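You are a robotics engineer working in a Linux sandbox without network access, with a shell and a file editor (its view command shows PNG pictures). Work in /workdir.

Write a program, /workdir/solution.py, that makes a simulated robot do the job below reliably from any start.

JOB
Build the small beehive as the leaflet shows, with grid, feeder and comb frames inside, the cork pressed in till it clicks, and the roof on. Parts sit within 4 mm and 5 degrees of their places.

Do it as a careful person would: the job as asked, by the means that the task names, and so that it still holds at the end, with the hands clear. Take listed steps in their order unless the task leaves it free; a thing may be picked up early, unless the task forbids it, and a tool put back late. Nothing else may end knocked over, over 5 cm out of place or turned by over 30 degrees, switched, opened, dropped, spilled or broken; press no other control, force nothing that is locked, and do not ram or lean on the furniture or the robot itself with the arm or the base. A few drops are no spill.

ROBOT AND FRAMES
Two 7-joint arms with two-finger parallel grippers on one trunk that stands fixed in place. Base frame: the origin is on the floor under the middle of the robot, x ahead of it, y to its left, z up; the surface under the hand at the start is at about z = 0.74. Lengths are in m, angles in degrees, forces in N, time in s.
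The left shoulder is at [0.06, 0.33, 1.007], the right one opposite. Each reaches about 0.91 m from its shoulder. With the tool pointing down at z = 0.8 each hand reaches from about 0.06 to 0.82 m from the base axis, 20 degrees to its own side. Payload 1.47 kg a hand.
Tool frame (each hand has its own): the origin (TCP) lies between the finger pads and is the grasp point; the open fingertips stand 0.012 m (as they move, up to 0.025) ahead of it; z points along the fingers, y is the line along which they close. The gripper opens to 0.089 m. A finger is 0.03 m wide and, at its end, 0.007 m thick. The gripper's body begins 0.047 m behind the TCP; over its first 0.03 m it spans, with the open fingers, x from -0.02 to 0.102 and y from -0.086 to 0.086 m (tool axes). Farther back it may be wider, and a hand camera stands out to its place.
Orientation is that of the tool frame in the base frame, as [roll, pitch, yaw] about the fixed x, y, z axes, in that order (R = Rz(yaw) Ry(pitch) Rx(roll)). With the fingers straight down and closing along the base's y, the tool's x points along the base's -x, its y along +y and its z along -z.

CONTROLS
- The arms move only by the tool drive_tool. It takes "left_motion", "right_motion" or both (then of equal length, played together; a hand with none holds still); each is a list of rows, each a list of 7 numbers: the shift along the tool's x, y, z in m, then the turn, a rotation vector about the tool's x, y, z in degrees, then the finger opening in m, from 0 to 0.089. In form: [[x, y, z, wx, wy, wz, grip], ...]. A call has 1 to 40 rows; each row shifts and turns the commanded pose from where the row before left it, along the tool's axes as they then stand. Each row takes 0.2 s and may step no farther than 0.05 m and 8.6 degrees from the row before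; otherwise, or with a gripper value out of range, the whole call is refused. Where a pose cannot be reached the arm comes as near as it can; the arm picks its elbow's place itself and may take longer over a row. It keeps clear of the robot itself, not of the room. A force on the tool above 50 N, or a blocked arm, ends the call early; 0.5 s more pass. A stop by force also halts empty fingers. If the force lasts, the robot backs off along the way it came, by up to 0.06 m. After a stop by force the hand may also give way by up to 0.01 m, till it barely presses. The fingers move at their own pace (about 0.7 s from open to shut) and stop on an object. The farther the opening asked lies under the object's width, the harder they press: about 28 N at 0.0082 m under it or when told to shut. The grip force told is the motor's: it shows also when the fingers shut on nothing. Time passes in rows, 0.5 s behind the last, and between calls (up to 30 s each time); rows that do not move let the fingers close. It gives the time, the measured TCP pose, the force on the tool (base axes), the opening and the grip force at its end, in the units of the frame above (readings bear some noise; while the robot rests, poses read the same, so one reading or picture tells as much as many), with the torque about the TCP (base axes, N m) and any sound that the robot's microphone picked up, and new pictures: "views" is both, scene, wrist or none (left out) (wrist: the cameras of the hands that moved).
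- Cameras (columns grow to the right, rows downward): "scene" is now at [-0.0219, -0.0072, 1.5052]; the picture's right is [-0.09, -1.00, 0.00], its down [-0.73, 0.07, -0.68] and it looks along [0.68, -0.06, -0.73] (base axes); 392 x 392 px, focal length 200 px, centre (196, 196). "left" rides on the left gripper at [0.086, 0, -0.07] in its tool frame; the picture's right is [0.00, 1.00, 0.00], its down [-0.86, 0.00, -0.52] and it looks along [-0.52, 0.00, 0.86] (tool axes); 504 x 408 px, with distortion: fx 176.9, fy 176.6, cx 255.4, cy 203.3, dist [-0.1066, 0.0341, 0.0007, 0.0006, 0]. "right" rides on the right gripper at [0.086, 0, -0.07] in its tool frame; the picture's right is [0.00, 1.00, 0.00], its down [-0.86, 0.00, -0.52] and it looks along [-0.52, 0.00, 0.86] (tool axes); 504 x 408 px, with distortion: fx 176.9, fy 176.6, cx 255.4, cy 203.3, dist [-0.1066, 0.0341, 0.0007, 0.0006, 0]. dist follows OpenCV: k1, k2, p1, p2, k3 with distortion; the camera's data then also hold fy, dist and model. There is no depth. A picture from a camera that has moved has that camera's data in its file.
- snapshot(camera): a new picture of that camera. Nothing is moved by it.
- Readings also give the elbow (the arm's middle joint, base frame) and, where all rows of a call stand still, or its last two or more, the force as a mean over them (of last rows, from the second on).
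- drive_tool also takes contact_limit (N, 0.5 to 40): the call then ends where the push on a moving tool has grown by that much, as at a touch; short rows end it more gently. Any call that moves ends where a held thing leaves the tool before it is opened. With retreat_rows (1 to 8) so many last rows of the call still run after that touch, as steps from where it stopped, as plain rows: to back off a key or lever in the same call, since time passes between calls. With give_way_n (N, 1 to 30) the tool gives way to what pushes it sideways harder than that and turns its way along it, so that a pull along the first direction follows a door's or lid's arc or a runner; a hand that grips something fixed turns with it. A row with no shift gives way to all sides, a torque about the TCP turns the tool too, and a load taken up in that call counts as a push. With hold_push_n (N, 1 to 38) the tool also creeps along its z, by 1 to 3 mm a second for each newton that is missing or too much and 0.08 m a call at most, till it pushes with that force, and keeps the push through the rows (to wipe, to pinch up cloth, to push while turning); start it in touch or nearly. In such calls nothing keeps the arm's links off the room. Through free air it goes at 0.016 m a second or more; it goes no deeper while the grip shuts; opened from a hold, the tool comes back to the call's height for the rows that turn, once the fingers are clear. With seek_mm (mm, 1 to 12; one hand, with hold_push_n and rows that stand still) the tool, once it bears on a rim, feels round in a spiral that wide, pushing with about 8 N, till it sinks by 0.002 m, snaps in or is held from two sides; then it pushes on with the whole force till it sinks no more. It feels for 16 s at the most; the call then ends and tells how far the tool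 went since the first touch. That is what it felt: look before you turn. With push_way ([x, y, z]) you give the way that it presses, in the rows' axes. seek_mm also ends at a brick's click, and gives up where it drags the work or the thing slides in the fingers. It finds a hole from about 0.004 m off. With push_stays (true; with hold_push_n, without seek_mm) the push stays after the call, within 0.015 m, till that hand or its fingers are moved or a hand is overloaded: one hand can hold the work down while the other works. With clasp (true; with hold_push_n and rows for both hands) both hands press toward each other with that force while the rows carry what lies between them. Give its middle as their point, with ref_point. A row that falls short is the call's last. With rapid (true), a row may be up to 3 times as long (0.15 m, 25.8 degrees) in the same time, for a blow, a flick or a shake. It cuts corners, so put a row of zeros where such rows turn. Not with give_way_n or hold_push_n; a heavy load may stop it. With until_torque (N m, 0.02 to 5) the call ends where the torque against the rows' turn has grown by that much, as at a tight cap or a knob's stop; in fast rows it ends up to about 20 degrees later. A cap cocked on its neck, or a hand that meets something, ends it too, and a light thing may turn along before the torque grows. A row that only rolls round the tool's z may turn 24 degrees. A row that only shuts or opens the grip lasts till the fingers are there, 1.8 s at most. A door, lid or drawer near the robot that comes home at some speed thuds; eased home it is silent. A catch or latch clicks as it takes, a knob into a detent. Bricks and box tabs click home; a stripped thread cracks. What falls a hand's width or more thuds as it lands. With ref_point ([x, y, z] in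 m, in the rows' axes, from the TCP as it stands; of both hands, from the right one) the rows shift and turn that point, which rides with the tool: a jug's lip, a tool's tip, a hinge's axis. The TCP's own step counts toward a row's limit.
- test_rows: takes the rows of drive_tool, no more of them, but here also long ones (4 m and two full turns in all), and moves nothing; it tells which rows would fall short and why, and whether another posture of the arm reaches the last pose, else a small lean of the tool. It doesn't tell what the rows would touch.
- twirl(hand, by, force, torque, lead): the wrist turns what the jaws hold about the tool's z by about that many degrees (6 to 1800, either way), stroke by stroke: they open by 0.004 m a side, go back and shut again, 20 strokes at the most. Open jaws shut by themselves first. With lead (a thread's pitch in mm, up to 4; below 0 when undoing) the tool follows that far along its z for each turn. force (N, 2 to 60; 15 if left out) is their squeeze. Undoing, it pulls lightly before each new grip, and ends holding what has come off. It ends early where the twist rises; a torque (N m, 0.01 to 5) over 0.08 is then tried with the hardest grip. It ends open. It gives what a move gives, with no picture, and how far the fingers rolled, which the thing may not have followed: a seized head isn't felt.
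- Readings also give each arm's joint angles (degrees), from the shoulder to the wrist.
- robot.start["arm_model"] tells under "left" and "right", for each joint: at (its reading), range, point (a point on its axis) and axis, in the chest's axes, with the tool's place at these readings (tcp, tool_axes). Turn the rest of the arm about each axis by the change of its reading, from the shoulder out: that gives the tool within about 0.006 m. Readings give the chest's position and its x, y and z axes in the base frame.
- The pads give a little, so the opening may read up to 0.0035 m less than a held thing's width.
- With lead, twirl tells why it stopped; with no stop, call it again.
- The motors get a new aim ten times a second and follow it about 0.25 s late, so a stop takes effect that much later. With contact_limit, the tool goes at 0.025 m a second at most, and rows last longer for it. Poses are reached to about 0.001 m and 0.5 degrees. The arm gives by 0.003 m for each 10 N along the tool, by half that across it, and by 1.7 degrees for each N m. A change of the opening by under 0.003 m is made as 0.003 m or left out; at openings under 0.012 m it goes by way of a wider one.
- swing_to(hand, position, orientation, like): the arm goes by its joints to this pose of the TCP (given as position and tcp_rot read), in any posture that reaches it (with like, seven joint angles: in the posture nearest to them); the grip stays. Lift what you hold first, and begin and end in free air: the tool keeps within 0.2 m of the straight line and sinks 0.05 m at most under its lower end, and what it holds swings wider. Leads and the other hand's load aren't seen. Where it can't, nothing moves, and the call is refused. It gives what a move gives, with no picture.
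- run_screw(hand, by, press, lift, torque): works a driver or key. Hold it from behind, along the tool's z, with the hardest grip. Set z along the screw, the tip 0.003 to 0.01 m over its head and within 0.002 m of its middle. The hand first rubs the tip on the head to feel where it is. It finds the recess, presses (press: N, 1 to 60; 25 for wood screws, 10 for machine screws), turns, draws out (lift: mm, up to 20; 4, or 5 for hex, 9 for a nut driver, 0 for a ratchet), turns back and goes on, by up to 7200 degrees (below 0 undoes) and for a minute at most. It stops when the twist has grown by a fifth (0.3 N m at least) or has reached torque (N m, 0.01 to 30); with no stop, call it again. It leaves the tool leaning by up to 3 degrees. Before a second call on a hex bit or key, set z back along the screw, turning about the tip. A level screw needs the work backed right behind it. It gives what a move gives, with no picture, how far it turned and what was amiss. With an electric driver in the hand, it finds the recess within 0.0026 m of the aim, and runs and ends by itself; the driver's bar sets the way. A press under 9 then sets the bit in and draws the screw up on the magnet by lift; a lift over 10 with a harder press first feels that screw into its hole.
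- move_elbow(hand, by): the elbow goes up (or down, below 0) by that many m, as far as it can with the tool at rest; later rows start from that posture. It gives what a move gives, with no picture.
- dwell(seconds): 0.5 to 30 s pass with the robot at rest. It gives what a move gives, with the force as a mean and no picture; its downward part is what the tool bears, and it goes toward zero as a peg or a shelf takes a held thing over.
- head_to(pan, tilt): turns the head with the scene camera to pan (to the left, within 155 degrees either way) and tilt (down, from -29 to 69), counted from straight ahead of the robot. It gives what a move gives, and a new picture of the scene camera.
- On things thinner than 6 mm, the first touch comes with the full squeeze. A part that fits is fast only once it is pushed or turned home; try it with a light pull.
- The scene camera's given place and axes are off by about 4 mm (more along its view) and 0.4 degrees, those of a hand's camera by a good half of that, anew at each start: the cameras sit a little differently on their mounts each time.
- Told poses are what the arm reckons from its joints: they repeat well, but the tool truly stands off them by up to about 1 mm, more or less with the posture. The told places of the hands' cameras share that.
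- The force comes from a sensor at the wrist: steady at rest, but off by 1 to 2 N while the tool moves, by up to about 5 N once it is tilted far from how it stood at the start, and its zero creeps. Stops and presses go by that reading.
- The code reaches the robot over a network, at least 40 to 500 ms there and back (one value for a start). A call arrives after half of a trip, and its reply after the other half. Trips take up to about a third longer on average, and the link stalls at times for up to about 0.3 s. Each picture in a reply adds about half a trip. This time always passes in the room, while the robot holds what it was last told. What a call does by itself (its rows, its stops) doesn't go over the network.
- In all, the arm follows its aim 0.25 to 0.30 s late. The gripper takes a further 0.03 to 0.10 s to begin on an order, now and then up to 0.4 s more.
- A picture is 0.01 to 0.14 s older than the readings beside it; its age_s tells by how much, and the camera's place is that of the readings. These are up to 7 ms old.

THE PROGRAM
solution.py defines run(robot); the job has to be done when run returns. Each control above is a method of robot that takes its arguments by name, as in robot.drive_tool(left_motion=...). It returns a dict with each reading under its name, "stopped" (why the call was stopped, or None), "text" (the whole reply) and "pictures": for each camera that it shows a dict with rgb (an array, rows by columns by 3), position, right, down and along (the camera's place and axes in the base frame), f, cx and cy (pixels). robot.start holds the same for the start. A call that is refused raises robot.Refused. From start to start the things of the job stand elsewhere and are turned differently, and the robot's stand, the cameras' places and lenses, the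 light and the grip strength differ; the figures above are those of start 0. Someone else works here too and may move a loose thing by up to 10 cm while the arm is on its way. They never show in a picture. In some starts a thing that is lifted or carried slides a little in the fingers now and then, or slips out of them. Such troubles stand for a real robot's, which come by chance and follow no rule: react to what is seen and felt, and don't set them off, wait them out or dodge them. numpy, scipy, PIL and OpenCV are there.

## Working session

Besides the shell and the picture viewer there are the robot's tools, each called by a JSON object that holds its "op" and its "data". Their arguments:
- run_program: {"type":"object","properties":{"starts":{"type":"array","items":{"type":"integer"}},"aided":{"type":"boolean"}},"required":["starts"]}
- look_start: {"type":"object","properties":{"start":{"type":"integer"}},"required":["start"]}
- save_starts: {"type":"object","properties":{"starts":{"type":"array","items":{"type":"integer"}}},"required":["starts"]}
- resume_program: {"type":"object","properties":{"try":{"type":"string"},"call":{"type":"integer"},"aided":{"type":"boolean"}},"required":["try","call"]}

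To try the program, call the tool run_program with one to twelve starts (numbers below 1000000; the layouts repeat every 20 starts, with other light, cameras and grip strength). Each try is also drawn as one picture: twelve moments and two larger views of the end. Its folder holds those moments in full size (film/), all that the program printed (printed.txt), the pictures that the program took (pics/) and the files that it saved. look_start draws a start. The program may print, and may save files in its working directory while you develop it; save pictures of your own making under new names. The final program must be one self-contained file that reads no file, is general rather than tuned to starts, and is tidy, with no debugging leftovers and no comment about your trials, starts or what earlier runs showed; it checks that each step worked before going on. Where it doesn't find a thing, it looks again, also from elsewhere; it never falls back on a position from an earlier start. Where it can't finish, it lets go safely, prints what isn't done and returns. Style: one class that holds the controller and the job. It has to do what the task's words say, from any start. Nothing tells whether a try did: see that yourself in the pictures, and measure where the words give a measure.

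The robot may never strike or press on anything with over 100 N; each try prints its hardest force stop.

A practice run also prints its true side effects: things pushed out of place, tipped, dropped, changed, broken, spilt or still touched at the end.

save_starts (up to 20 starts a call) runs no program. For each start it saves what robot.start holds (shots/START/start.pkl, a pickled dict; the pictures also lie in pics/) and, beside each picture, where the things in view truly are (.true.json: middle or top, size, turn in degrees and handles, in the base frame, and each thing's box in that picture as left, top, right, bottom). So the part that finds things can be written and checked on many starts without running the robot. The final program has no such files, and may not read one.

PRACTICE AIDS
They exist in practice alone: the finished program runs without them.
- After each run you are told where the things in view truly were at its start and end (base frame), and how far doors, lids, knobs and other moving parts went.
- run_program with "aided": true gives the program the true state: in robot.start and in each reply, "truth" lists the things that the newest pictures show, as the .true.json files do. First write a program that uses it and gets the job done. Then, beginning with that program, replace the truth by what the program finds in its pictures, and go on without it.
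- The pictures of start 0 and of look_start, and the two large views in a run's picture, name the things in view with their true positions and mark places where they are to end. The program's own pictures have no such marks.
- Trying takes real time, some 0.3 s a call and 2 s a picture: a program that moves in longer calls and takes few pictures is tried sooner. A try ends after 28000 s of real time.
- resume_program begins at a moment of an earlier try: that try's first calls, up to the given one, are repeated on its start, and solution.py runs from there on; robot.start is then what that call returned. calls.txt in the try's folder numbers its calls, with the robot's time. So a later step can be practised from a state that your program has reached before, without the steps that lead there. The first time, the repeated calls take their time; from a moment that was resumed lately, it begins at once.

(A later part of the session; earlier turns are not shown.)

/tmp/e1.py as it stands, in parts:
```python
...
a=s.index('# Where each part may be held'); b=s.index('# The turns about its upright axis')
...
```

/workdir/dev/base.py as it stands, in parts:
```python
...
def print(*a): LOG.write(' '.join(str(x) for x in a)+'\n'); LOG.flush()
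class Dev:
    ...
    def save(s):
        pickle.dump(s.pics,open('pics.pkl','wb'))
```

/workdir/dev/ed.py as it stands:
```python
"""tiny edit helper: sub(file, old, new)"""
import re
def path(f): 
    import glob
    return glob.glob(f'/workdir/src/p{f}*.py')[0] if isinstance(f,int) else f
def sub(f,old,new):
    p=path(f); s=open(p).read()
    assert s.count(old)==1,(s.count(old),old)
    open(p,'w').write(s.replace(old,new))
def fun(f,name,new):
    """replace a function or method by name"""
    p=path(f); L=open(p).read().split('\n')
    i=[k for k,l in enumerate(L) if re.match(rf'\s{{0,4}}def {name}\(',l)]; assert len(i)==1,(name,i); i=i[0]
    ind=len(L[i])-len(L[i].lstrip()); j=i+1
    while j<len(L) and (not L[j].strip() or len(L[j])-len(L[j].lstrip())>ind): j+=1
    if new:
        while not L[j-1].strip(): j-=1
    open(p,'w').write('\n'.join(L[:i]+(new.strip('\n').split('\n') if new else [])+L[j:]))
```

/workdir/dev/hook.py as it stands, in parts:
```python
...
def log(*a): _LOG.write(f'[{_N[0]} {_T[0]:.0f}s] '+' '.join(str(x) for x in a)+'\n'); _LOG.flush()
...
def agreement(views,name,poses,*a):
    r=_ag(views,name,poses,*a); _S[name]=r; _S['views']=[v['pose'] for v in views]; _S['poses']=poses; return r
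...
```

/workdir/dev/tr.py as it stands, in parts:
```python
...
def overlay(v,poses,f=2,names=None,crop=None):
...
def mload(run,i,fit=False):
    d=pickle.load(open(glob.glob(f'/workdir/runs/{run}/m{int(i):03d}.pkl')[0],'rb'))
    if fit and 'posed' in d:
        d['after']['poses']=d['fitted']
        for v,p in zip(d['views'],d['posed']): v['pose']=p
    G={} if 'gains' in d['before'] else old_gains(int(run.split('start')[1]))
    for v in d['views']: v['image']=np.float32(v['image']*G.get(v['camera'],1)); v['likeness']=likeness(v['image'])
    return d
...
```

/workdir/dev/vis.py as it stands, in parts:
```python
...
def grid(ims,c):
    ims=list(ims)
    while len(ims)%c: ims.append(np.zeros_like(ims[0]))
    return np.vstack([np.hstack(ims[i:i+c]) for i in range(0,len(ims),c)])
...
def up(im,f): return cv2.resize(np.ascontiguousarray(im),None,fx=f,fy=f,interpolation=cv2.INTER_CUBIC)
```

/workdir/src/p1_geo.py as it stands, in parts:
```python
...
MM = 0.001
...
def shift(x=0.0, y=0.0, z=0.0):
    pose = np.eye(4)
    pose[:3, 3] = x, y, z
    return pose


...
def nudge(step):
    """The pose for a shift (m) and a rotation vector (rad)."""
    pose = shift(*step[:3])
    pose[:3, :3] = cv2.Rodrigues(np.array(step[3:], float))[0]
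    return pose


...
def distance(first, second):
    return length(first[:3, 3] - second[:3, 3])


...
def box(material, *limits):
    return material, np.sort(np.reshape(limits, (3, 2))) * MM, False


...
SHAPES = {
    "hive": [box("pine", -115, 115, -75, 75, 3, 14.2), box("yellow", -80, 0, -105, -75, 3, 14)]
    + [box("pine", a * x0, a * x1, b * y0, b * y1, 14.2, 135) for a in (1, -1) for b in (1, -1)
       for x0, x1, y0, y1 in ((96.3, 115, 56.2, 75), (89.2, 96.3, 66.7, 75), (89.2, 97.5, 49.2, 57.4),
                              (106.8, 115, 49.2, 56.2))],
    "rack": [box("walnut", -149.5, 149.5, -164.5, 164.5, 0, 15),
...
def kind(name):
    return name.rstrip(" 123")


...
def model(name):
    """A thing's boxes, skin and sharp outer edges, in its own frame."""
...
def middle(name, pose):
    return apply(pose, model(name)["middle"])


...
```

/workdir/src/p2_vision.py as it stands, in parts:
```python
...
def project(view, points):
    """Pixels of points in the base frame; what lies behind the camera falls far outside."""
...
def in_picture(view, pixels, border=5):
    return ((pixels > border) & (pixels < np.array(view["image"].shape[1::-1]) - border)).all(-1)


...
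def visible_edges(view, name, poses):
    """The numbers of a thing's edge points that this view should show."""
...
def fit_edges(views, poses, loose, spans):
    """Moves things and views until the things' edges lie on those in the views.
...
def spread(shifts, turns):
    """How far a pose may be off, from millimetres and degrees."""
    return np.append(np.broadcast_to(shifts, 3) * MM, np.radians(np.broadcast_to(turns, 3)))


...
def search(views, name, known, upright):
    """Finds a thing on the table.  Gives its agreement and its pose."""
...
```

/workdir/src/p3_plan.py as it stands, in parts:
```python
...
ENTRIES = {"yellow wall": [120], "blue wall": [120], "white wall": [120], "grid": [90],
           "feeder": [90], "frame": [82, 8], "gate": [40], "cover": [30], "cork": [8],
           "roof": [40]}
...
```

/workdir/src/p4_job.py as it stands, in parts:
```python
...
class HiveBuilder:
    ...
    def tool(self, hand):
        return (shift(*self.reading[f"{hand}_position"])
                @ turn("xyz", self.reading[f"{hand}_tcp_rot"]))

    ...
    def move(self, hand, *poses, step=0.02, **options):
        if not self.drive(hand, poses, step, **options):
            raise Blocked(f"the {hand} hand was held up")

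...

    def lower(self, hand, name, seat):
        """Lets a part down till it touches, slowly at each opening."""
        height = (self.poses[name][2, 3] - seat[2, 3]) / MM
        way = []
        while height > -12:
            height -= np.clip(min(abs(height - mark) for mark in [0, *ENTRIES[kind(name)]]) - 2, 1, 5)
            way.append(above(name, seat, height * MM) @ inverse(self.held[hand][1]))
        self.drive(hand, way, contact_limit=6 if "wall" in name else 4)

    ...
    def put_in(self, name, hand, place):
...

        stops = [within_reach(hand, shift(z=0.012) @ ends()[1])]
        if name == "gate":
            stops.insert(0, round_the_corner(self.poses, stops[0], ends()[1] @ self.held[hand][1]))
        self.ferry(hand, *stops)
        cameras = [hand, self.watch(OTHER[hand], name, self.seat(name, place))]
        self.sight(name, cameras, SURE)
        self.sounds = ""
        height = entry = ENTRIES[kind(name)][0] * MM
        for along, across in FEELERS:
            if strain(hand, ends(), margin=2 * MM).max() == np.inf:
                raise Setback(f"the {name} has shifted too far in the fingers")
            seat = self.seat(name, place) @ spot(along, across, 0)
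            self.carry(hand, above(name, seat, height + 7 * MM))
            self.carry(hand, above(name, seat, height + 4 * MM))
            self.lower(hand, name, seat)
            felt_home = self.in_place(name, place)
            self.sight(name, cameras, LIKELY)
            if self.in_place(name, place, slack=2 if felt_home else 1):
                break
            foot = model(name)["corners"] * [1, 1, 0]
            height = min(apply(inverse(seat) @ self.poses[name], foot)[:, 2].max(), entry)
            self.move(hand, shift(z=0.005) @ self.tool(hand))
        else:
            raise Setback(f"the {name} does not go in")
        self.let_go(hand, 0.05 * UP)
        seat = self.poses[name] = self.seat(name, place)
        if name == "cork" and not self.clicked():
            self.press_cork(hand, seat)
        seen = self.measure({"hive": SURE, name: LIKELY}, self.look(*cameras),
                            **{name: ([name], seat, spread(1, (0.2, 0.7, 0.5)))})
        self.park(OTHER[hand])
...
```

{"op": "run_program", "data": {"starts": [0,2,4,5,7,10], "aided": true}}

```text
start 0: the program ran to its end; ended at 1799 s after 837 calls; force stops 0; side effects: none; picture: runs/033_start0/film.png
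truly, at the start (base frame, m): hive floor middle [0.59, -0.112, 0.807], turned 76.0 degrees; yellow hive wall middle [0.601, 0.184, 0.8], turned -100.0 degrees; blue hive wall middle [0.663, 0.173, 0.8], turned -100.0 degrees; white hive wall middle [0.552, 0.308, 0.8], turned -100.0 degrees; white hive wall middle [0.527, 0.162, 0.8], turned -100.0 degrees; red queen grid middle [0.487, 0.319, 0.799], turned -100.0 degrees; comb frame middle [0.462, 0.173, 0.796], turned -100.0 degrees; comb frame middle [0.422, 0.33, 0.796], turned -100.0 degrees; comb frame middle [0.397, 0.184, 0.796], turned -100.0 degrees; green entrance gate middle [0.732, 0.336, 0.754], turned -83.0 degrees; bee feeder middle [0.392, -0.117, 0.782], turned -176.0 degrees; inner cover middle [0.4, -0.442, 0.753], turned -92.0 degrees; hive roof middle [0.613, -0.436, 0.775], turned -85.0 degrees; cork middle [0.409, -0.238, 0.752], turned 71.0 degrees; panel board middle [0.54, 0.235, 0.771], turned -100.0 degrees
truly, at the end (base frame, m): hive floor middle [0.59, -0.112, 0.807], turned 76.0 degrees; blue hive wall middle [0.518, -0.094, 0.8], turned 76.0 degrees; white hive wall middle [0.601, -0.01, 0.8], turned 166.0 degrees; hive roof middle [0.575, -0.107, 0.87], turned -104.0 degrees
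Setback: the yellow wall was dropped on purpose.
Setback: the fingers have met something on their way to the yellow wall.
Setback: the fingers have met something on their way to the yellow wall.
Setback: the fingers have met something on their way to the yellow wall.
Setback: the feeder was dropped on purpose.
Setback: the frame 2 has left the fingers.
Setback: the gate has left the fingers.
Setback: the fingers have missed the cork.
The hive is built.

start 2: the program ran to its end; ended at 2588 s after 1272 calls; force stops 0; side effects: none; picture: runs/033_start2/film.png
truly, at the start (base frame, m): hive floor middle [0.715, -0.077, 0.807], turned -94.0 degrees; yellow hive wall middle [0.725, 0.187, 0.8], turned -94.0 degrees; blue hive wall middle [0.788, 0.183, 0.8], turned -94.0 degrees; white hive wall middle [0.664, 0.306, 0.8], turned -94.0 degrees; white hive wall middle [0.654, 0.158, 0.8], turned -94.0 degrees; red queen grid middle [0.598, 0.311, 0.799], turned -94.0 degrees; comb frame middle [0.588, 0.163, 0.796], turned -94.0 degrees; comb frame middle [0.532, 0.315, 0.796], turned -94.0 degrees; comb frame middle [0.522, 0.168, 0.796], turned -94.0 degrees; green entrance gate middle [0.47, 0.222, 0.745], turned -4.0 degrees; bee feeder middle [0.528, -0.117, 0.782], turned 140.0 degrees; inner cover middle [0.508, -0.421, 0.753], turned -91.0 degrees; hive roof middle [0.701, -0.409, 0.775], turned -102.0 degrees; cork middle [0.469, -0.261, 0.752], turned 20.0 degrees
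truly, at the end (base frame, m): hive floor middle [0.681, -0.078, 0.807], turned -95.0 degrees; yellow hive wall middle [0.634, -0.072, 0.8], turned -95.0 degrees; white hive wall middle [0.705, 0.022, 0.8], turned -5.0 degrees; white hive wall middle [0.687, -0.181, 0.8], turned 175.0 degrees; green entrance gate middle [0.622, -0.031, 0.788], turned -95.0 degrees; hive roof middle [0.696, -0.078, 0.87], turned -95.0 degrees
Setback: the white wall 2 was dropped on purpose.
Setback: the white wall 2 lay where it could not be gripped.
Setback: the grid was dropped on purpose.
Setback: the frame 3 was dropped on purpose.
Setback: the gate was dropped on purpose.
Setback: the gate lay where it could not be gripped.
Setback: the gate lay where it could not be gripped.
Setback: the gate does not go in.
Setback: the gate does not go in.
Setback: the gate does not go in.
The hive is built.

start 4: the program ran to its end; ended at 1632 s after 772 calls; force stops 0; side effects: none; picture: runs/033_start4/film.png
truly, at the start (base frame, m): hive floor middle [0.586, -0.088, 0.807], turned -4.0 degrees; yellow hive wall middle [0.682, 0.172, 0.8], turned -88.0 degrees; blue hive wall middle [0.745, 0.175, 0.8], turned -88.0 degrees; white hive wall middle [0.609, 0.284, 0.8], turned -88.0 degrees; white hive wall middle [0.614, 0.136, 0.8], turned -88.0 degrees; red queen grid middle [0.543, 0.281, 0.799], turned -88.0 degrees; comb frame middle [0.548, 0.134, 0.796], turned -88.0 degrees; comb frame middle [0.477, 0.279, 0.796], turned -88.0 degrees; comb frame middle [0.482, 0.131, 0.796], turned -88.0 degrees; bee feeder middle [0.394, -0.187, 0.782], turned 161.0 degrees; inner cover middle [0.446, -0.393, 0.753], turned -86.0 degrees; hive roof middle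 [0.698, -0.439, 0.775], turned 175.0 degrees; cork middle [0.74, -0.17, 0.752], turned 167.0 degrees; panel board middle [0.612, 0.21, 0.771], turned -88.0 degrees
truly, at the end (base frame, m): 
Setback: the yellow wall was dropped on purpose.
Setback: the feeder was dropped on purpose.
Setback: the feeder has to be picked up anew.
Setback: the roof was dropped on purpose.
Setback: the roof lay where it could not be gripped.
Setback: the roof lay where it could not be gripped.
Setback: the roof lay where it could not be gripped.
Setback: the roof lay where it could not be gripped.
Stopped: the roof could not be built in. Not done: roof.

start 5: the program ran to its end; ended at 2480 s after 1054 calls; force stops 0; side effects: none; picture: runs/033_start5/film.png
truly, at the start (base frame, m): hive floor middle [0.524, -0.207, 0.807], turned -74.0 degrees; yellow hive wall middle [0.53, 0.088, 0.8], turned -92.0 degrees; blue hive wall middle [0.594, 0.086, 0.8], turned -92.0 degrees; white hive wall middle [0.465, 0.204, 0.8], turned -92.0 degrees; white hive wall middle [0.46, 0.056, 0.8], turned -92.0 degrees; red queen grid middle [0.399, 0.206, 0.799], turned -92.0 degrees; comb frame middle [0.394, 0.058, 0.796], turned -92.0 degrees; comb frame middle [0.333, 0.209, 0.796], turned -92.0 degrees; comb frame middle [0.328, 0.061, 0.796], turned -92.0 degrees; green entrance gate middle [0.583, 0.328, 0.754], turned -71.0 degrees; bee feeder middle [0.33, -0.097, 0.782], turned -82.0 degrees; inner cover middle [0.35, -0.552, 0.753], turned -80.0 degrees; hive roof middle [0.584, -0.528, 0.775], turned 84.0 degrees; cork middle [0.333, -0.306, 0.752], turned -129.0 degrees; panel board middle [0.463, 0.13, 0.771], turned -92.0 degrees
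truly, at the end (base frame, m): hive floor middle [0.525, -0.205, 0.807], turned -75.0 degrees; yellow hive wall middle [0.478, -0.217, 0.8], turned -75.0 degrees; blue hive wall middle [0.597, -0.188, 0.8], turned -75.0 degrees; green entrance gate middle [0.452, -0.183, 0.788], turned -75.0 degrees; hive roof middle [0.541, -0.202, 0.87], turned 105.0 degrees
Setback: the white wall 2 was dropped on purpose.
Setback: the feeder was dropped on purpose.
Setback: the frame 3 was dropped on purpose.
Setback: the frame 3 was dropped on purpose.
Setback: there is no way to fetch the frame 3.
Setback: the fingers have missed the frame 3.
Setback: the fingers have missed the frame 3.
Setback: the right hand was held up.
Setback: the right hand was held up.
Setback: the gate has left the fingers.
Setback: the gate lay where it could not be gripped.
Setback: the fingers have missed the rack.
Setback: the gate lay where it could not be gripped.
Setback: the roof was dropped on purpose.
The hive is built.

start 7: the program ran to its end; ended at 1169 s after 516 calls; force stops 0; side effects: none; picture: runs/033_start7/film.png
truly, at the start (base frame, m): hive floor middle [0.544, -0.224, 0.807], turned 167.0 degrees; yellow hive wall middle [0.542, 0.035, 0.8], turned -102.0 degrees; blue hive wall middle [0.604, 0.022, 0.8], turned -102.0 degrees; white hive wall middle [0.497, 0.161, 0.8], turned -102.0 degrees; white hive wall middle [0.467, 0.016, 0.8], turned -102.0 degrees; red queen grid middle [0.433, 0.174, 0.799], turned -102.0 degrees; comb frame middle [0.403, 0.029, 0.796], turned -102.0 degrees; comb frame middle [0.368, 0.187, 0.796], turned -102.0 degrees; comb frame middle [0.338, 0.043, 0.796], turned -102.0 degrees; green entrance gate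 middle [0.657, 0.194, 0.754], turned -15.0 degrees; bee feeder middle [0.343, -0.2, 0.782], turned -20.0 degrees; inner cover middle [0.337, -0.466, 0.753], turned -92.0 degrees; hive roof middle [0.557, -0.514, 0.775], turned -80.0 degrees; cork middle [0.323, -0.305, 0.752], turned 65.0 degrees; panel board middle [0.482, 0.088, 0.771], turned -102.0 degrees
truly, at the end (base frame, m): hive floor middle [0.545, -0.224, 0.807], turned 167.0 degrees; yellow hive wall middle [0.554, -0.177, 0.8], turned 167.0 degrees; blue hive wall middle [0.528, -0.297, 0.8], turned 167.0 degrees; white hive wall middle [0.442, -0.216, 0.8], turned -103.0 degrees; green entrance gate middle [0.596, -0.17, 0.788], turned 167.0 degrees; hive roof middle [0.541, -0.238, 0.87], turned -12.0 degrees
Setback: the roof was dropped on purpose.
The hive is built.

start 10: the program ran to its end; ended at 1750 s after 652 calls; force stops 1, the hardest at 50 N; side effects: hive end0 is still touched; picture: runs/033_start10/film.png
truly, at the start (base frame, m): hive floor middle [0.566, -0.017, 0.807], turned -101.0 degrees; yellow hive wall middle [0.554, 0.302, 0.8], turned -75.0 degrees; blue hive wall middle [0.615, 0.318, 0.8], turned -75.0 degrees; white hive wall middle [0.458, 0.395, 0.8], turned -75.0 degrees; white hive wall middle [0.495, 0.252, 0.8], turned -75.0 degrees; red queen grid middle [0.394, 0.378, 0.799], turned -75.0 degrees; comb frame middle [0.432, 0.235, 0.796], turned -75.0 degrees; comb frame middle [0.33, 0.361, 0.796], turned -75.0 degrees; comb frame middle [0.372, 0.219, 0.796], turned -76.0 degrees; green entrance gate middle [0.323, 0.196, 0.754], turned 105.0 degrees; bee feeder middle [0.366, -0.091, 0.782], turned -140.0 degrees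; inner cover middle [0.383, -0.273, 0.753], turned -89.0 degrees; hive roof middle [0.563, -0.333, 0.775], turned -89.0 degrees; cork middle [0.337, 0.09, 0.752], turned 122.0 degrees; panel board middle [0.477, 0.323, 0.771], turned -75.0 degrees
truly, at the end (base frame, m): hive floor middle [0.566, -0.017, 0.807], turned -101.0 degrees; yellow hive wall middle [0.519, -0.007, 0.8], turned -101.0 degrees; blue hive wall middle [0.639, -0.032, 0.8], turned -101.0 degrees; white hive wall middle [0.282, 0.521, 1.036], turned 178.0 degrees; white hive wall middle [0.562, -0.12, 0.8], turned 169.0 degrees; red queen grid middle [0.393, 0.378, 0.799], turned -76.0 degrees; comb frame middle [0.426, 0.234, 0.796], turned -76.0 degrees; comb frame middle [0.329, 0.362, 0.796], turned -76.0 degrees; comb frame middle [0.37, 0.22, 0.796], turned -76.0 degrees; green entrance gate middle [0.323, 0.196, 0.754], turned 105.0 degrees; bee feeder middle [0.366, -0.091, 0.782], turned -140.0 degrees; inner cover middle [0.383, -0.273, 0.753], turned -89.0 degrees; hive roof middle [0.563, -0.333, 0.775], turned -89.0 degrees; cork middle [0.337, 0.09, 0.752], turned 122.0 degrees; panel board middle [0.475, 0.323, 0.771], turned -76.0 degrees
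Setback: the blue wall was dropped on purpose.
Setback: the blue wall lay where it could not be gripped.
Setback: the fingers have missed the blue wall.
Setback: the blue wall lay where it could not be gripped.
Setback: the fingers have missed the blue wall.
Setback: the white wall 2 was dropped on purpose.
Setback: the white wall 2 was dropped on purpose.
Setback: the hive or the white wall 2 is not to be seen.
Setback: the hive or the white wall 2 is not to be seen.
Setback: the hive or the white wall 2 is not to be seen.
Setback: the hive or the white wall 2 is not to be seen.
Stopped: the white wall 2 could not be built in. Not done: white wall 2, grid, feeder, frame 1, frame 2, frame 3, gate, cover, cork, roof.
```

```bash
cd /workdir; for d in runs/033*; do tail -1 $d/log.txt | sed 's/END.*cpu//'; done; grep -E "STEP gate|STEP cover|SETBACK|plan gate|took gate" runs/033_start2/log.txt | sed -n '/STEP gate/,$p' | cut -c1-170; awk '/lower gate/{n++} n>=1 && n<=5' runs/033_start2/log.txt | grep -vE '   \. |felt' | cut -c1-190 | head -30
```

```text
[837 1799s]  595 stack (0.198, 780, [-0.0072, -0.449, 1.2723])
[652 1750s]  2697 stack (0.179, 584, [-0.0931, -0.3429, 1.2618])
[1272 2588s]  1262 stack (0.204, 48, [-0.074, -0.3791, 1.2678])
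[772 1632s]  685 stack (0.17, 446, [-0.0291, -0.4431, 1.2671])
[1054 2480s]  598 stack (0.257, 358, [-0.088, -0.3669, 1.2628])
[516 1169s]  211 stack (0.299, 405, [-0.0799, -0.3211, 1.2689])
[685 1483s] STEP gate cpu 1050
[685 1483s]  plan gate 6.0 left w44 lean0 (0.0 18.9 56.8 85.5 85.5 -57.1) right w18 lean0 (-0.0 -27.2 76.3 -119.3 119.3 15.7)
[696 1507s]  took gate w 0.044 force 28.3
[698 1511s]  plan gate 5.4 left w44 lean0 (0.0 18.9 56.8 85.5 85.5 -57.1) right w18 lean0 (-0.0 -27.2 76.3 -119.3 119.3 15.7)
[711 1531s]  took gate w 0.0181 force 27.6
[715 1539s]  plan gate 1.2 right w18 lean0 (-0.0 -27.2 76.3 -119.3 119.3 15.7)
[719 1553s] SETBACK the gate was dropped on purpose
[751 1612s]  plan gate inf
[759 1668s] SETBACK the gate lay where it could not be gripped
[792 1727s]  plan gate inf
[801 1782s] SETBACK the gate lay where it could not be gripped
[834 1842s]  plan gate 13.3 left w18 lean0 (-0.0 -42.0 57.0 -69.3 -69.3 -69.3) right w3 lean0 (-23.0 0.0 3.0 0.0 45.0 0.0)
[843 1882s]  took gate w 0.0181 force 28.2
[845 1886s]  plan gate 12.4 left w18 lean0 (-0.0 -42.0 57.0 -69.3 -69.3 -69.3) right w3 lean0 (12.0 0.0 12.5 0.0 0.0 0.0)
[858 1907s]  took gate w 0.0032 force 25.1
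[862 1916s]  plan gate 6.6 right w3 lean0 (12.0 0.0 12.5 0.0 0.0 0.0) left w18 lean0 (-0.0 -32.0 74.3 -110.4 110.4 29.6)
[875 1935s]  took gate w 0.0184 force 27.5
[880 1944s]  plan gate 1.4 left w18 lean0 (-0.0 -32.0 74.3 -110.4 110.4 29.6)
[948 2028s] SETBACK the gate does not go in
[967 2065s]  plan gate 1.6 left w18 lean0 (0.7 -32.4 73.8 -111.6 105.3 35.2)
[1036 2160s] SETBACK the gate does not go in
[1055 2195s]  plan gate 1.8 left w18 lean0 (0.7 -33.0 73.2 -110.0 105.1 36.5)
[1124 2289s] SETBACK the gate does not go in
[1143 2328s]  plan gate 2.0 left w18 lean0 (0.7 -33.0 72.5 -109.0 103.7 38.4)
[1163 2378s] STEP cover cpu 1226
[891 1968s]  lower gate from (0.3 1.6 44.4 4.0 0.1 -0.2) to (-0.2 2.3 34.0 3.4 0.1 -0.2) F [0.8, 0.7, -0.2]
[893 1968s]  m89 lr | gate 0.83 (-0.0 -0.3 0.2 0.0 0.1 -0.1) | hive 0.89 (0.2 0.0 -0.0 0.0 -0.0 0.1) 
[893 1968s]  seated gate False (0.9 2.5 34.2 3.4 0.2 -0.4) truth [ 1.2  0.  33. ] yaw 1 tilt 3
[897 1974s]  lower gate from (0.6 1.7 38.1 3.9 -0.2 0.2) to (1.0 0.7 35.9 3.3 -0.2 -0.1) F [0.8, 0.9, -0.3]
[899 1974s]  m90 lr | gate 0.88 (-0.1 0.2 -0.3 -0.1 0.1 0.1) | hive 0.89 (-0.1 -0.2 0.0 0.0 -0.0 0.1) 
[899 1974s]  seated gate False (2.1 1.8 35.6 3.2 -0.1 -0.0) truth [ 2.2 -0.9 35. ] yaw 1 tilt 2
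[903 1980s]  lower gate from (-1.4 1.6 40.6 3.9 -0.1 -0.1) to (0.8 1.8 36.0 3.9 0.0 -0.1) F [-0.4, 1.2, 0.1]
[905 1980s]  m91 lr | gate 0.83 (0.4 -0.3 0.2 0.1 -0.1 -0.7) | hive 0.88 (0.1 0.0 0.0 -0.0 0.0 -0.0) 
[905 1980s]  seated gate False (2.4 2.7 36.2 4.0 -0.1 -0.8) truth [ 2.1  0.1 35. ] yaw 1 tilt 3
[909 1987s]  lower gate from (0.7 1.7 39.9 4.0 -0.0 -0.1) to (-0.6 2.1 34.4 3.6 0.5 -0.3) F [2.3, 0.6, 0.0]
[911 1987s]  m92 lr | gate 0.84 (0.2 0.1 -0.0 -0.1 -0.0 -0.4) | hive 0.90 (-0.0 0.0 -0.0 0.0 -0.0 0.0) 
[911 1987s]  seated gate False (0.9 2.0 34.4 3.5 0.5 -0.8) truth [ 1.2 -0.9 33. ] yaw 2 tilt 3
[915 1993s]  lower gate from (-0.5 1.3 37.8 3.7 -0.1 0.1) to (-0.2 1.3 36.7 3.3 0.1 -0.2) F [0.0, 1.3, 0.1]
[917 1993s]  m93 lr | gate 0.85 (-0.1 0.2 0.0 0.1 0.1 0.0) | hive 0.88 (-0.1 -0.3 -0.0 -0.0 -0.0 0.1) 
[917 1993s]  seated gate False (2.1 2.5 36.8 3.4 0.1 -0.3) truth [ 2.  -0.8 36. ] yaw 2 tilt 2
```

```bash
cd /workdir; awk -F'[][ ]' '$2>=880 && $2<=899' runs/033_start2/log.txt | grep -v felt | cut -c1-180; echo; awk -F'[][ ]' '$2>=900 && $2<=1163' runs/033_start2/log.txt | grep -E "seated" | awk '{print $1,$6,$7,$8,$9,$10,$11,$13,$14,$15,$16,$17,$18,$19,$20}' | cut -c1-100 | awk 'NR%2==1'; grep -h "INPLACE yellow" runs/033_start2/log.txt; echo; for d in runs/02[0235]_start* runs/033*; do echo -n "$(grep -c 'lower gate' $d/log.txt) "; done
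```

```text
[880 1944s]    . swing r 0  [0.2987, -0.5204, 1.06] F [-0.5, 0.1, -0.6] M [0.0, -0.02, 0.01] w 0.0888
[880 1944s]  plan gate 1.4 left w18 lean0 (-0.0 -32.0 74.3 -110.4 110.4 29.6)
[880 1944s]  route 35
[881 1953s]    . drive l 35  [0.58, -0.0333, 0.9657] F [0.5, 0.7, -0.4] M [-0.08, 0.06, -0.06] w 0.0181
[881 1953s]  drift [ 27.  -2. -29.   1.  14.  -5.  -9.]
[882 1954s]    . swing l 0  [0.5801, -0.0339, 0.9672] F [1.0, 0.8, -0.4] M [-0.09, 0.11, -0.07] w 0.0181
[883 1956s]    . drive l 5  [0.5811, -0.0341, 0.8875] F [0.7, 1.0, 0.0] M [-0.11, 0.11, -0.08] w 0.0181
[884 1959s]    . swing r 0  [0.6745, -0.1245, 1.0599] F [-0.3, 0.2, -1.1] M [0.04, -0.01, -0.01] w 0.0888
[885 1961s]    . drive r 10  [0.6745, -0.1255, 1.024] F [-0.1, 0.3, -0.7] M [0.01, 0.02, 0.01] w 0.0888
[886 1961s]    test every row is in reach
[888 1961s]  m88 lr | gate 0.91 (0.8 0.9 -0.5 1.2 -0.4 -0.9) | hive 0.87 (0.5 -0.1 -0.0 0.0 0.0 0.0) 
[889 1965s]    . drive l 4 {'contact_limit': 5} [0.5905, -0.036, 0.8751] F [0.5, 1.0, 0.0] M [-0.11, 0.08, -0.08] w 0.0181
[890 1966s]    . drive l 1 {'contact_limit': 5} [0.5907, -0.0361, 0.8729] F [0.8, 0.9, 0.1] M [-0.1, 0.13, -0.07] w 0.0181
[891 1968s]    . drive l 24 {'contact_limit': 4} [0.5922, -0.0357, 0.8628] F [0.8, 0.7, -0.2] M [-0.12, 0.09, -0.08] w 0.0181
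[891 1968s]    . ! stopped in row 10 (left hand): the force on the tool changed by as much as was asked []
[891 1968s]  lower gate from (0.3 1.6 44.4 4.0 0.1 -0.2) to (-0.2 2.3 34.0 3.4 0.1 -0.2) F [0.8, 0.7, -0.2]
[893 1968s]  m89 lr | gate 0.83 (-0.0 -0.3 0.2 0.0 0.1 -0.1) | hive 0.89 (0.2 0.0 -0.0 0.0 -0.0 0.1) 
[893 1968s]  seated gate False (0.9 2.5 34.2 3.4 0.2 -0.4) truth [ 1.2  0.  33. ] yaw 1 tilt 3
[894 1971s]    . drive l 1  [0.5919, -0.0354, 0.8692] F [0.9, 1.1, -0.1] M [-0.12, 0.12, -0.09] w 0.0181
[895 1972s]    . drive l 1 {'contact_limit': 5} [0.5909, -0.0355, 0.8687] F [0.7, 0.6, -0.2] M [-0.06, 0.1, -0.05] w 0.0181
[896 1973s]    . drive l 1 {'contact_limit': 5} [0.5914, -0.0364, 0.8664] F [0.3, 0.8, 0.0] M [-0.08, 0.15, -0.07] w 0.0181
[897 1974s]    . drive l 19 {'contact_limit': 4} [0.5911, -0.0367, 0.8646] F [0.8, 0.9, -0.3] M [-0.09, 0.1, -0.07] w 0.0181
[897 1974s]    . ! stopped in row 5 (left hand): the force on the tool changed by as much as was asked []
[897 1974s]  lower gate from (0.6 1.7 38.1 3.9 -0.2 0.2) to (1.0 0.7 35.9 3.3 -0.2 -0.1) F [0.8, 0.9, -0.3]
[899 1974s]  m90 lr | gate 0.88 (-0.1 0.2 -0.3 -0.1 0.1 0.1) | hive 0.89 (-0.1 -0.2 0.0 0.0 -0.0 0.1) 
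[899 1974s]  seated gate False (2.1 1.8 35.6 3.2 -0.1 -0.0) truth [ 2.2 -0.9 35. ] yaw 1 tilt 2

[905 (2.4 2.7 36.2 4.0 -0.1 -0.8) [ 2.1 0.1 35. ] yaw 1 tilt
[917 (2.1 2.5 36.8 3.4 0.1 -0.3) [ 2. -0.8 36. ] yaw 2 tilt
[929 (2.1 2.6 37.9 2.0 -0.3 -1.4) [ 2. 0.2 37. ] yaw 1 tilt
[941 (-0.5 2.2 35.7 1.2 -0.1 -1.3) [-0.7 -0.2 35. ] yaw 1 tilt 1
[981 (-1.0 1.9 35.8 3.2 0.2 -0.3) [-1.6 -1.3 35. ] yaw 1 tilt 2
[993 (-0.2 2.5 35.2 2.5 -0.5 -0.9) [-1.3 0.2 34. ] yaw 2 tilt 2
[1005 (-0.0 2.3 38.2 4.1 0.4 0.0) [-0.2 -1.7 37.1] yaw 3 tilt 3 
[1017 (1.0 2.0 38.6 3.6 0.1 0.1) [ 2.2 -0.9 38. ] yaw 3 tilt
[1029 (-0.9 2.1 38.7 3.7 -0.3 -0.1) [-0.3 -0.4 38. ] yaw 2 tilt 3
[1069 (-1.7 1.9 34.6 3.2 0.2 -0.4) [-1.4 -0.5 34. ] yaw 1 tilt 2
[1081 (-0.2 2.2 38.4 3.2 -0.0 0.2) [-0.3 -0.4 38. ] yaw 2 tilt 2
[1093 (-2.0 2.2 36.2 3.9 0.4 -0.6) [-0.7 -0.2 35. ] yaw 2 tilt 3
[1105 (1.0 2.3 38.4 3.8 0.1 0.3) [ 1. -0.5 37. ] yaw 3 tilt
[1117 (-1.5 2.1 38.2 4.0 -0.0 -0.2) [-0.5 -1. 37. ] yaw 2 tilt 3
[1157 (-1.6 1.4 0.5 0.5 -0.1 -0.2) [-1.3 0.6 0. ] yaw 1 tilt 1
[63 150s] INPLACE yellow wall True (1.2 -0.1 0.2 0.0 0.2 -0.0) truth [1.8 0.  0. ] yaw 0 tilt 0

0 1 2 0 1 1 1 3 1 1 3 1 1 2 1 1 3 1 1 1 1 1 1 1 0 31 1 1 1 
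```

```bash
cd /workdir/dev; export OMP_NUM_THREADS=1 OPENBLAS_NUM_THREADS=1 PYTHONPATH=.:$PYTHONPATH; cat > zg.py <<'E'
"""zg.py run name half i.. : plain and overlaid zooms"""
from tr import *
ims=[]; n=sys.argv[2]; h=int(sys.argv[3]); f=max(1,200//h)
for i in sys.argv[4:]:
    d=mload(sys.argv[1],i,True); P=d['after']['poses']
    for v in d['views']:
        u=project(v,middle(n,P[n])[None])[0]
        if not in_picture(v,u): continue
        v['image']=255*(np.clip(v['image'],0,255)/255)**0.7
        for N in ([],[n,'yellow wall']):
            im=overlay(v,P,f,N) if N else vis.up(np.uint8(v['image']),f)[::-1,::-1]
            im=im if v['camera']=='scene' else im[::-1,::-1]
            im=cv2.getRectSubPix(np.ascontiguousarray(im),(2*h*f,2*h*f),tuple(((u*f).round()+.5).tolist()))
            ims.append(im if v['camera']=='scene' else im[::-1,::-1])
vis.save('a',vis.grid(ims,min(4,len(ims))))
E
python3 zg.py 033_start2 gate 50 89
```

```text
(no output)
```

View /workdir/view/a.png

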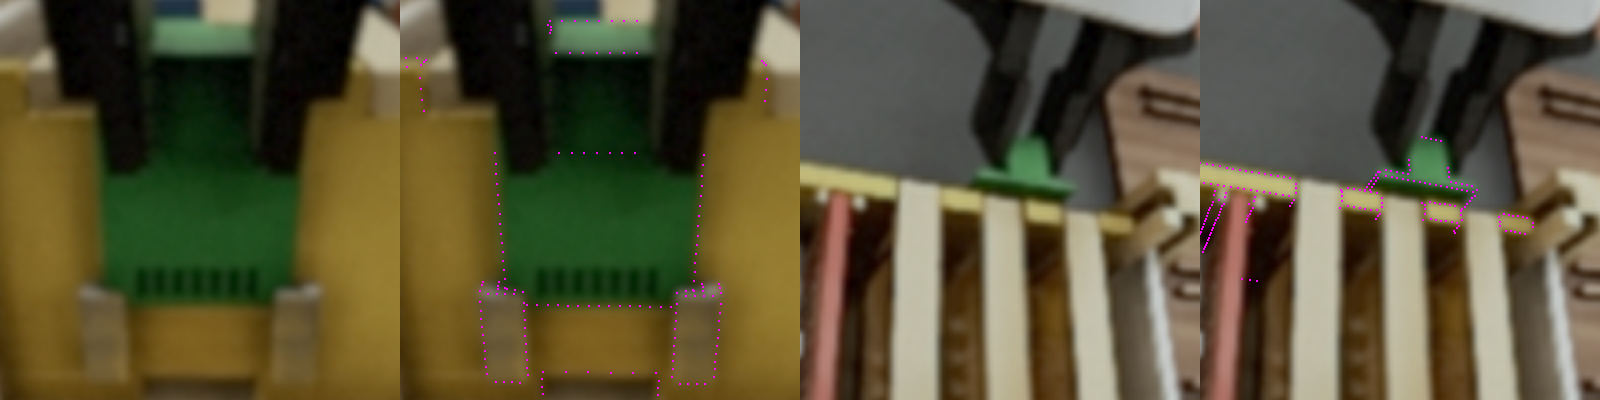

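```bash
cd /workdir; cat > dev/st.py <<'E'
import sys,re,numpy as np
for d in sys.argv[1:]:
    L=open(d+'/log.txt').read().split('\n'); out=[]
    for i,l in enumerate(L):
        m=re.search(r'lower (.*) from \(.*\) to \((.*)\) F (.*)',l)
        if m:
            q=np.array(m[2].split(),float)
            if q[2]>2.5:
                F=[np.array(eval(re.search(r' F (\[.*?\])',x)[1])) for x in L[i-4:i] if ' F [' in x]
                out.append(f"{m[1][:4]} z{q[2]:.0f} dF{(F[-1]-F[-2]).round().astype(int).tolist()}".replace(', ',','))
    if out: print(d[5:],' | '.join(out[:9]))
E
python3 dev/st.py runs/02[0235]_start* runs/033*
```

```text
020_start0 grid z12 dF[-1,-2,0]
020_start10 cork z6 dF[1,0,0]
020_start11 gate z15 dF[-3,-1,-1] | cork z6 dF[0,0,1] | cork z7 dF[0,0,0] | cork z4 dF[0,0,0]
020_start2 grid z25 dF[0,2,0]
020_start3 fram z7 dF[0,1,1] | cove z16 dF[0,0,0] | cove z25 dF[0,0,0] | cove z17 dF[0,0,1] | cove z30 dF[0,0,2] | cork z6 dF[0,0,0] | cork z5 dF[0,0,0] | cork z5 dF[0,0,1] | cork z6 dF[0,0,1]
020_start4 cork z6 dF[0,0,1]
020_start5 cork z6 dF[0,0,0]
020_start7 gate z7 dF[0,-2,0] | gate z8 dF[0,2,-1]
020_start8 cork z6 dF[0,0,0] | cork z5 dF[0,0,0] | cork z3 dF[0,0,1]
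020_start9 cork z6 dF[0,0,0] | cork z5 dF[0,0,0] | cork z6 dF[0,0,0] | cork z5 dF[0,0,1] | cork z7 dF[0,0,1]
022_start1 gate z36 dF[3,-1,0] | gate z21 dF[2,-1,0] | cork z7 dF[0,0,1] | cork z7 dF[0,0,1] | cork z7 dF[0,0,0] | cork z7 dF[0,0,0] | cork z7 dF[0,0,1] | cork z8 dF[0,0,0] | cork z6 dF[0,0,1]
022_start12 grid z17 dF[1,0,0]
022_start14 gate z35 dF[2,0,-1]
022_start6 grid z4 dF[0,0,1] | cove z23 dF[2,0,-1] | cove z23 dF[3,0,-1] | cove z17 dF[0,0,1] | cove z17 dF[0,0,1]
023_start16 fram z8 dF[0,-1,1] | fram z9 dF[0,1,2] | gate z28 dF[-1,0,0] | gate z24 dF[0,0,-1]
023_start18 cove z16 dF[0,0,1] | cove z25 dF[0,0,0]
033_start0 grid z88 dF[0,0,2] | fram z5 dF[0,0,1]
033_start2 fram z8 dF[0,0,1] | gate z34 dF[0,0,0] | gate z36 dF[0,0,0] | gate z36 dF[0,0,0] | gate z34 dF[2,0,0] | gate z37 dF[1,0,0] | gate z37 dF[1,0,0] | gate z38 dF[2,1,-1] | gate z41 dF[0,0,0]
033_start5 fram z9 dF[0,0,1] | fram z3 dF[0,0,1] | cove z17 dF[0,0,0]
```

```bash
cd /workdir/dev; python3 - <<'E'
from ed import *
sub(4,'''    def lower(self, hand, name, seat):
        """Lets a part down till it touches, slowly at each opening."""''','''    def lower(self, hand, name, seat, push):
        """Lets a part down till it bears with `push` newtons, slowly at each opening."""''')
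sub(4,'''contact_limit=6 if "wall" in name else 4)''','''contact_limit=push)''')
sub(4,'''        height = entry = ENTRIES[kind(name)][0] * MM
''','''        height = entry = ENTRIES[kind(name)][0] * MM
        push = 6 if "wall" in name else 4
''')
sub(4,"self.lower(hand, name, seat)","self.lower(hand, name, seat, push)")
sub(4,'''            self.move(hand, shift(z=0.005) @ self.tool(hand))
''','''            if height < entry - 3 * MM:
                push = min(push + 3, 13)
            self.move(hand, shift(z=0.005) @ self.tool(hand))
''')
E
cd ..; sed -n '/FORCED DROP roof/,$p' runs/033_start4/log.txt | grep -E "FORCED|find.*(roof|hive)|plan|SETB" | cut -c1-150 | uniq | head -30; python3 -c "
from PIL import Image
i=Image.open('runs/033_start4/film.png'); i.crop((0,600,1280,1000)).save('view/a.png')"
```

```text
[611 1248s] FORCED DROP roof 0.79 (605.7 -134.4 894.9 0.3 0.1 175.5)
[613 1250s] SETBACK the roof was dropped on purpose
[644 1306s]  find m77 hive True (586.2 -87.8 809.0 0.0 0.0 -4.2) 0.85
[644 1306s]  find m77 roof True (607.4 -376.2 772.6 0.6 -178.5 -2.5) 0.73
[644 1306s]  plan roof inf
[651 1355s] SETBACK the roof lay where it could not be gripped
[683 1407s]  find m78 hive True (586.3 -87.8 809.0 0.0 0.0 -4.2) 0.87
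[683 1407s]  find m78 roof True (580.7 -356.7 771.1 0.6 -179.5 -3.2) 0.70
[683 1407s]  plan roof inf
[690 1444s] SETBACK the roof lay where it could not be gripped
[722 1498s]  find m79 hive True (586.4 -87.8 809.0 0.0 0.0 -4.2) 0.86
[722 1498s]  find m79 roof True (544.4 -354.4 770.1 0.6 -179.6 -3.4) 0.66
[722 1498s]  plan roof inf
[729 1534s] SETBACK the roof lay where it could not be gripped
[761 1588s]  find m80 hive True (586.4 -87.7 809.0 0.0 0.0 -4.2) 0.86
[761 1588s]  find m80 roof True (584.9 -348.8 769.4 0.8 -179.7 -3.0) 0.71
[761 1588s]  plan roof inf
[768 1625s] SETBACK the roof lay where it could not be gripped
[768 1625s] SETBACK the roof could not be built in
```

View /workdir/view/a.png

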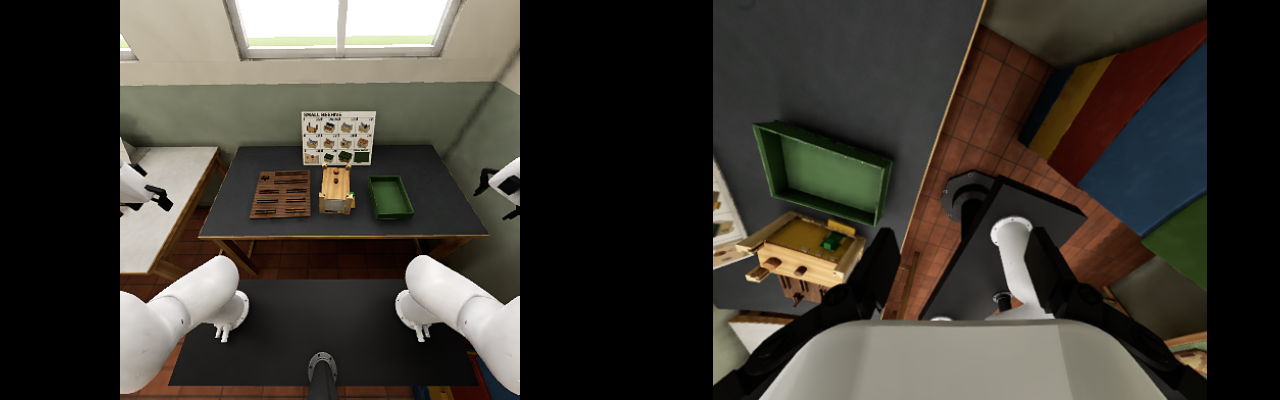

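```bash
cd /workdir/dev; export OMP_NUM_THREADS=1 OPENBLAS_NUM_THREADS=1 PYTHONPATH=.:$PYTHONPATH; cat > w4.py <<'E'
from tr import *
D=[mload('033_start4',i) for i in (77,78)]
Q=[(607.4,-376.2,772.6,0.6,-178.5,-2.5),(580.7,-356.7,771.1,0.6,-179.5,-3.2)]
for t,dp in ((5.7,40),(4.7,40),(3.7,40),(3.2,40),(2.7,40),(3.7,43)):
    SHAPES['roof']=[box("walnut",-55,55,-9,9,48,69),box("roofing",-124.6,124.6,-84.7,84.7,dp,48)]+[box("roofing",*l,0,dp) for s in (1,-1) for l in ((-124.6,124.6,s*(84.7-t),s*84.7),(s*(124.6-t),s*124.6,t-84.7,84.7-t))]
    model.cache_clear(); o=[]
    for d,q in zip(D,Q):
        P=d['after']['poses']; q=np.array(q); P['roof']=nudge([*q[:3]*MM,*np.radians(q[3:])])@shift(*-model('roof')['middle'])
        _,F,_=fit_edges(d['views'],P,[(['roof'],shift(*middle('roof',P['roof'])),spread(5,3))],(5,3,2,2))
        o.append(f"{agreement(d['views'],'roof',F):.3f} {(middle('roof',F['roof'])*1000).round(1)}")
    print(t,dp,*o)
E
python3 w4.py
```

```text
5.7 40 0.729 [ 607.5 -376.2  772.6] 0.713 [ 579.1 -356.2  773. ]
4.7 40 0.716 [ 607.3 -377.   772. ] 0.734 [ 578.8 -357.3  771.4]
3.7 40 0.704 [ 606.4 -377.9  771.2] 0.716 [ 578.  -356.9  771.7]
3.2 40 0.714 [ 606.4 -378.   771.1] 0.702 [ 578.  -356.8  771.5]
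2.7 40 0.733 [ 606.8 -378.   771. ] 0.713 [ 579.  -356.8  771.1]
3.7 43 0.710 [ 606.4 -377.8  771.1] 0.717 [ 578.  -356.9  771.7]
```

```bash
cd /workdir/dev; export OMP_NUM_THREADS=1 OPENBLAS_NUM_THREADS=1 PYTHONPATH=.:$PYTHONPATH; cat > w5.py <<'E'
from tr import *
d=mload('033_start4',77); P=d['after']['poses']; q=np.array((607.4,-376.2,772.6,0.6,-178.5,-2.5)); P['roof']=nudge([*q[:3]*MM,*np.radians(q[3:])])@shift(*-model('roof')['middle'])
ims=[]
for v in sorted(d['views'],key=lambda v:-len(visible_edges(v,'roof',P))/distance(v['pose'],P['roof']))[:2]:
    u=project(v,middle('roof',P['roof'])[None])[0]; v['image']=255*(np.clip(v['image'],0,255)/255)**0.6; f=5
    for im in (vis.up(np.uint8(v['image']),f),overlay(v,P,f,['roof'])[::-1,::-1]):
        ims.append(cv2.getRectSubPix(np.ascontiguousarray(im),(760,620),tuple(((u*f).round()+.5).tolist())))
vis.save('a',vis.grid(ims,2))
E
python3 w5.py
```

```text
(no output)
```

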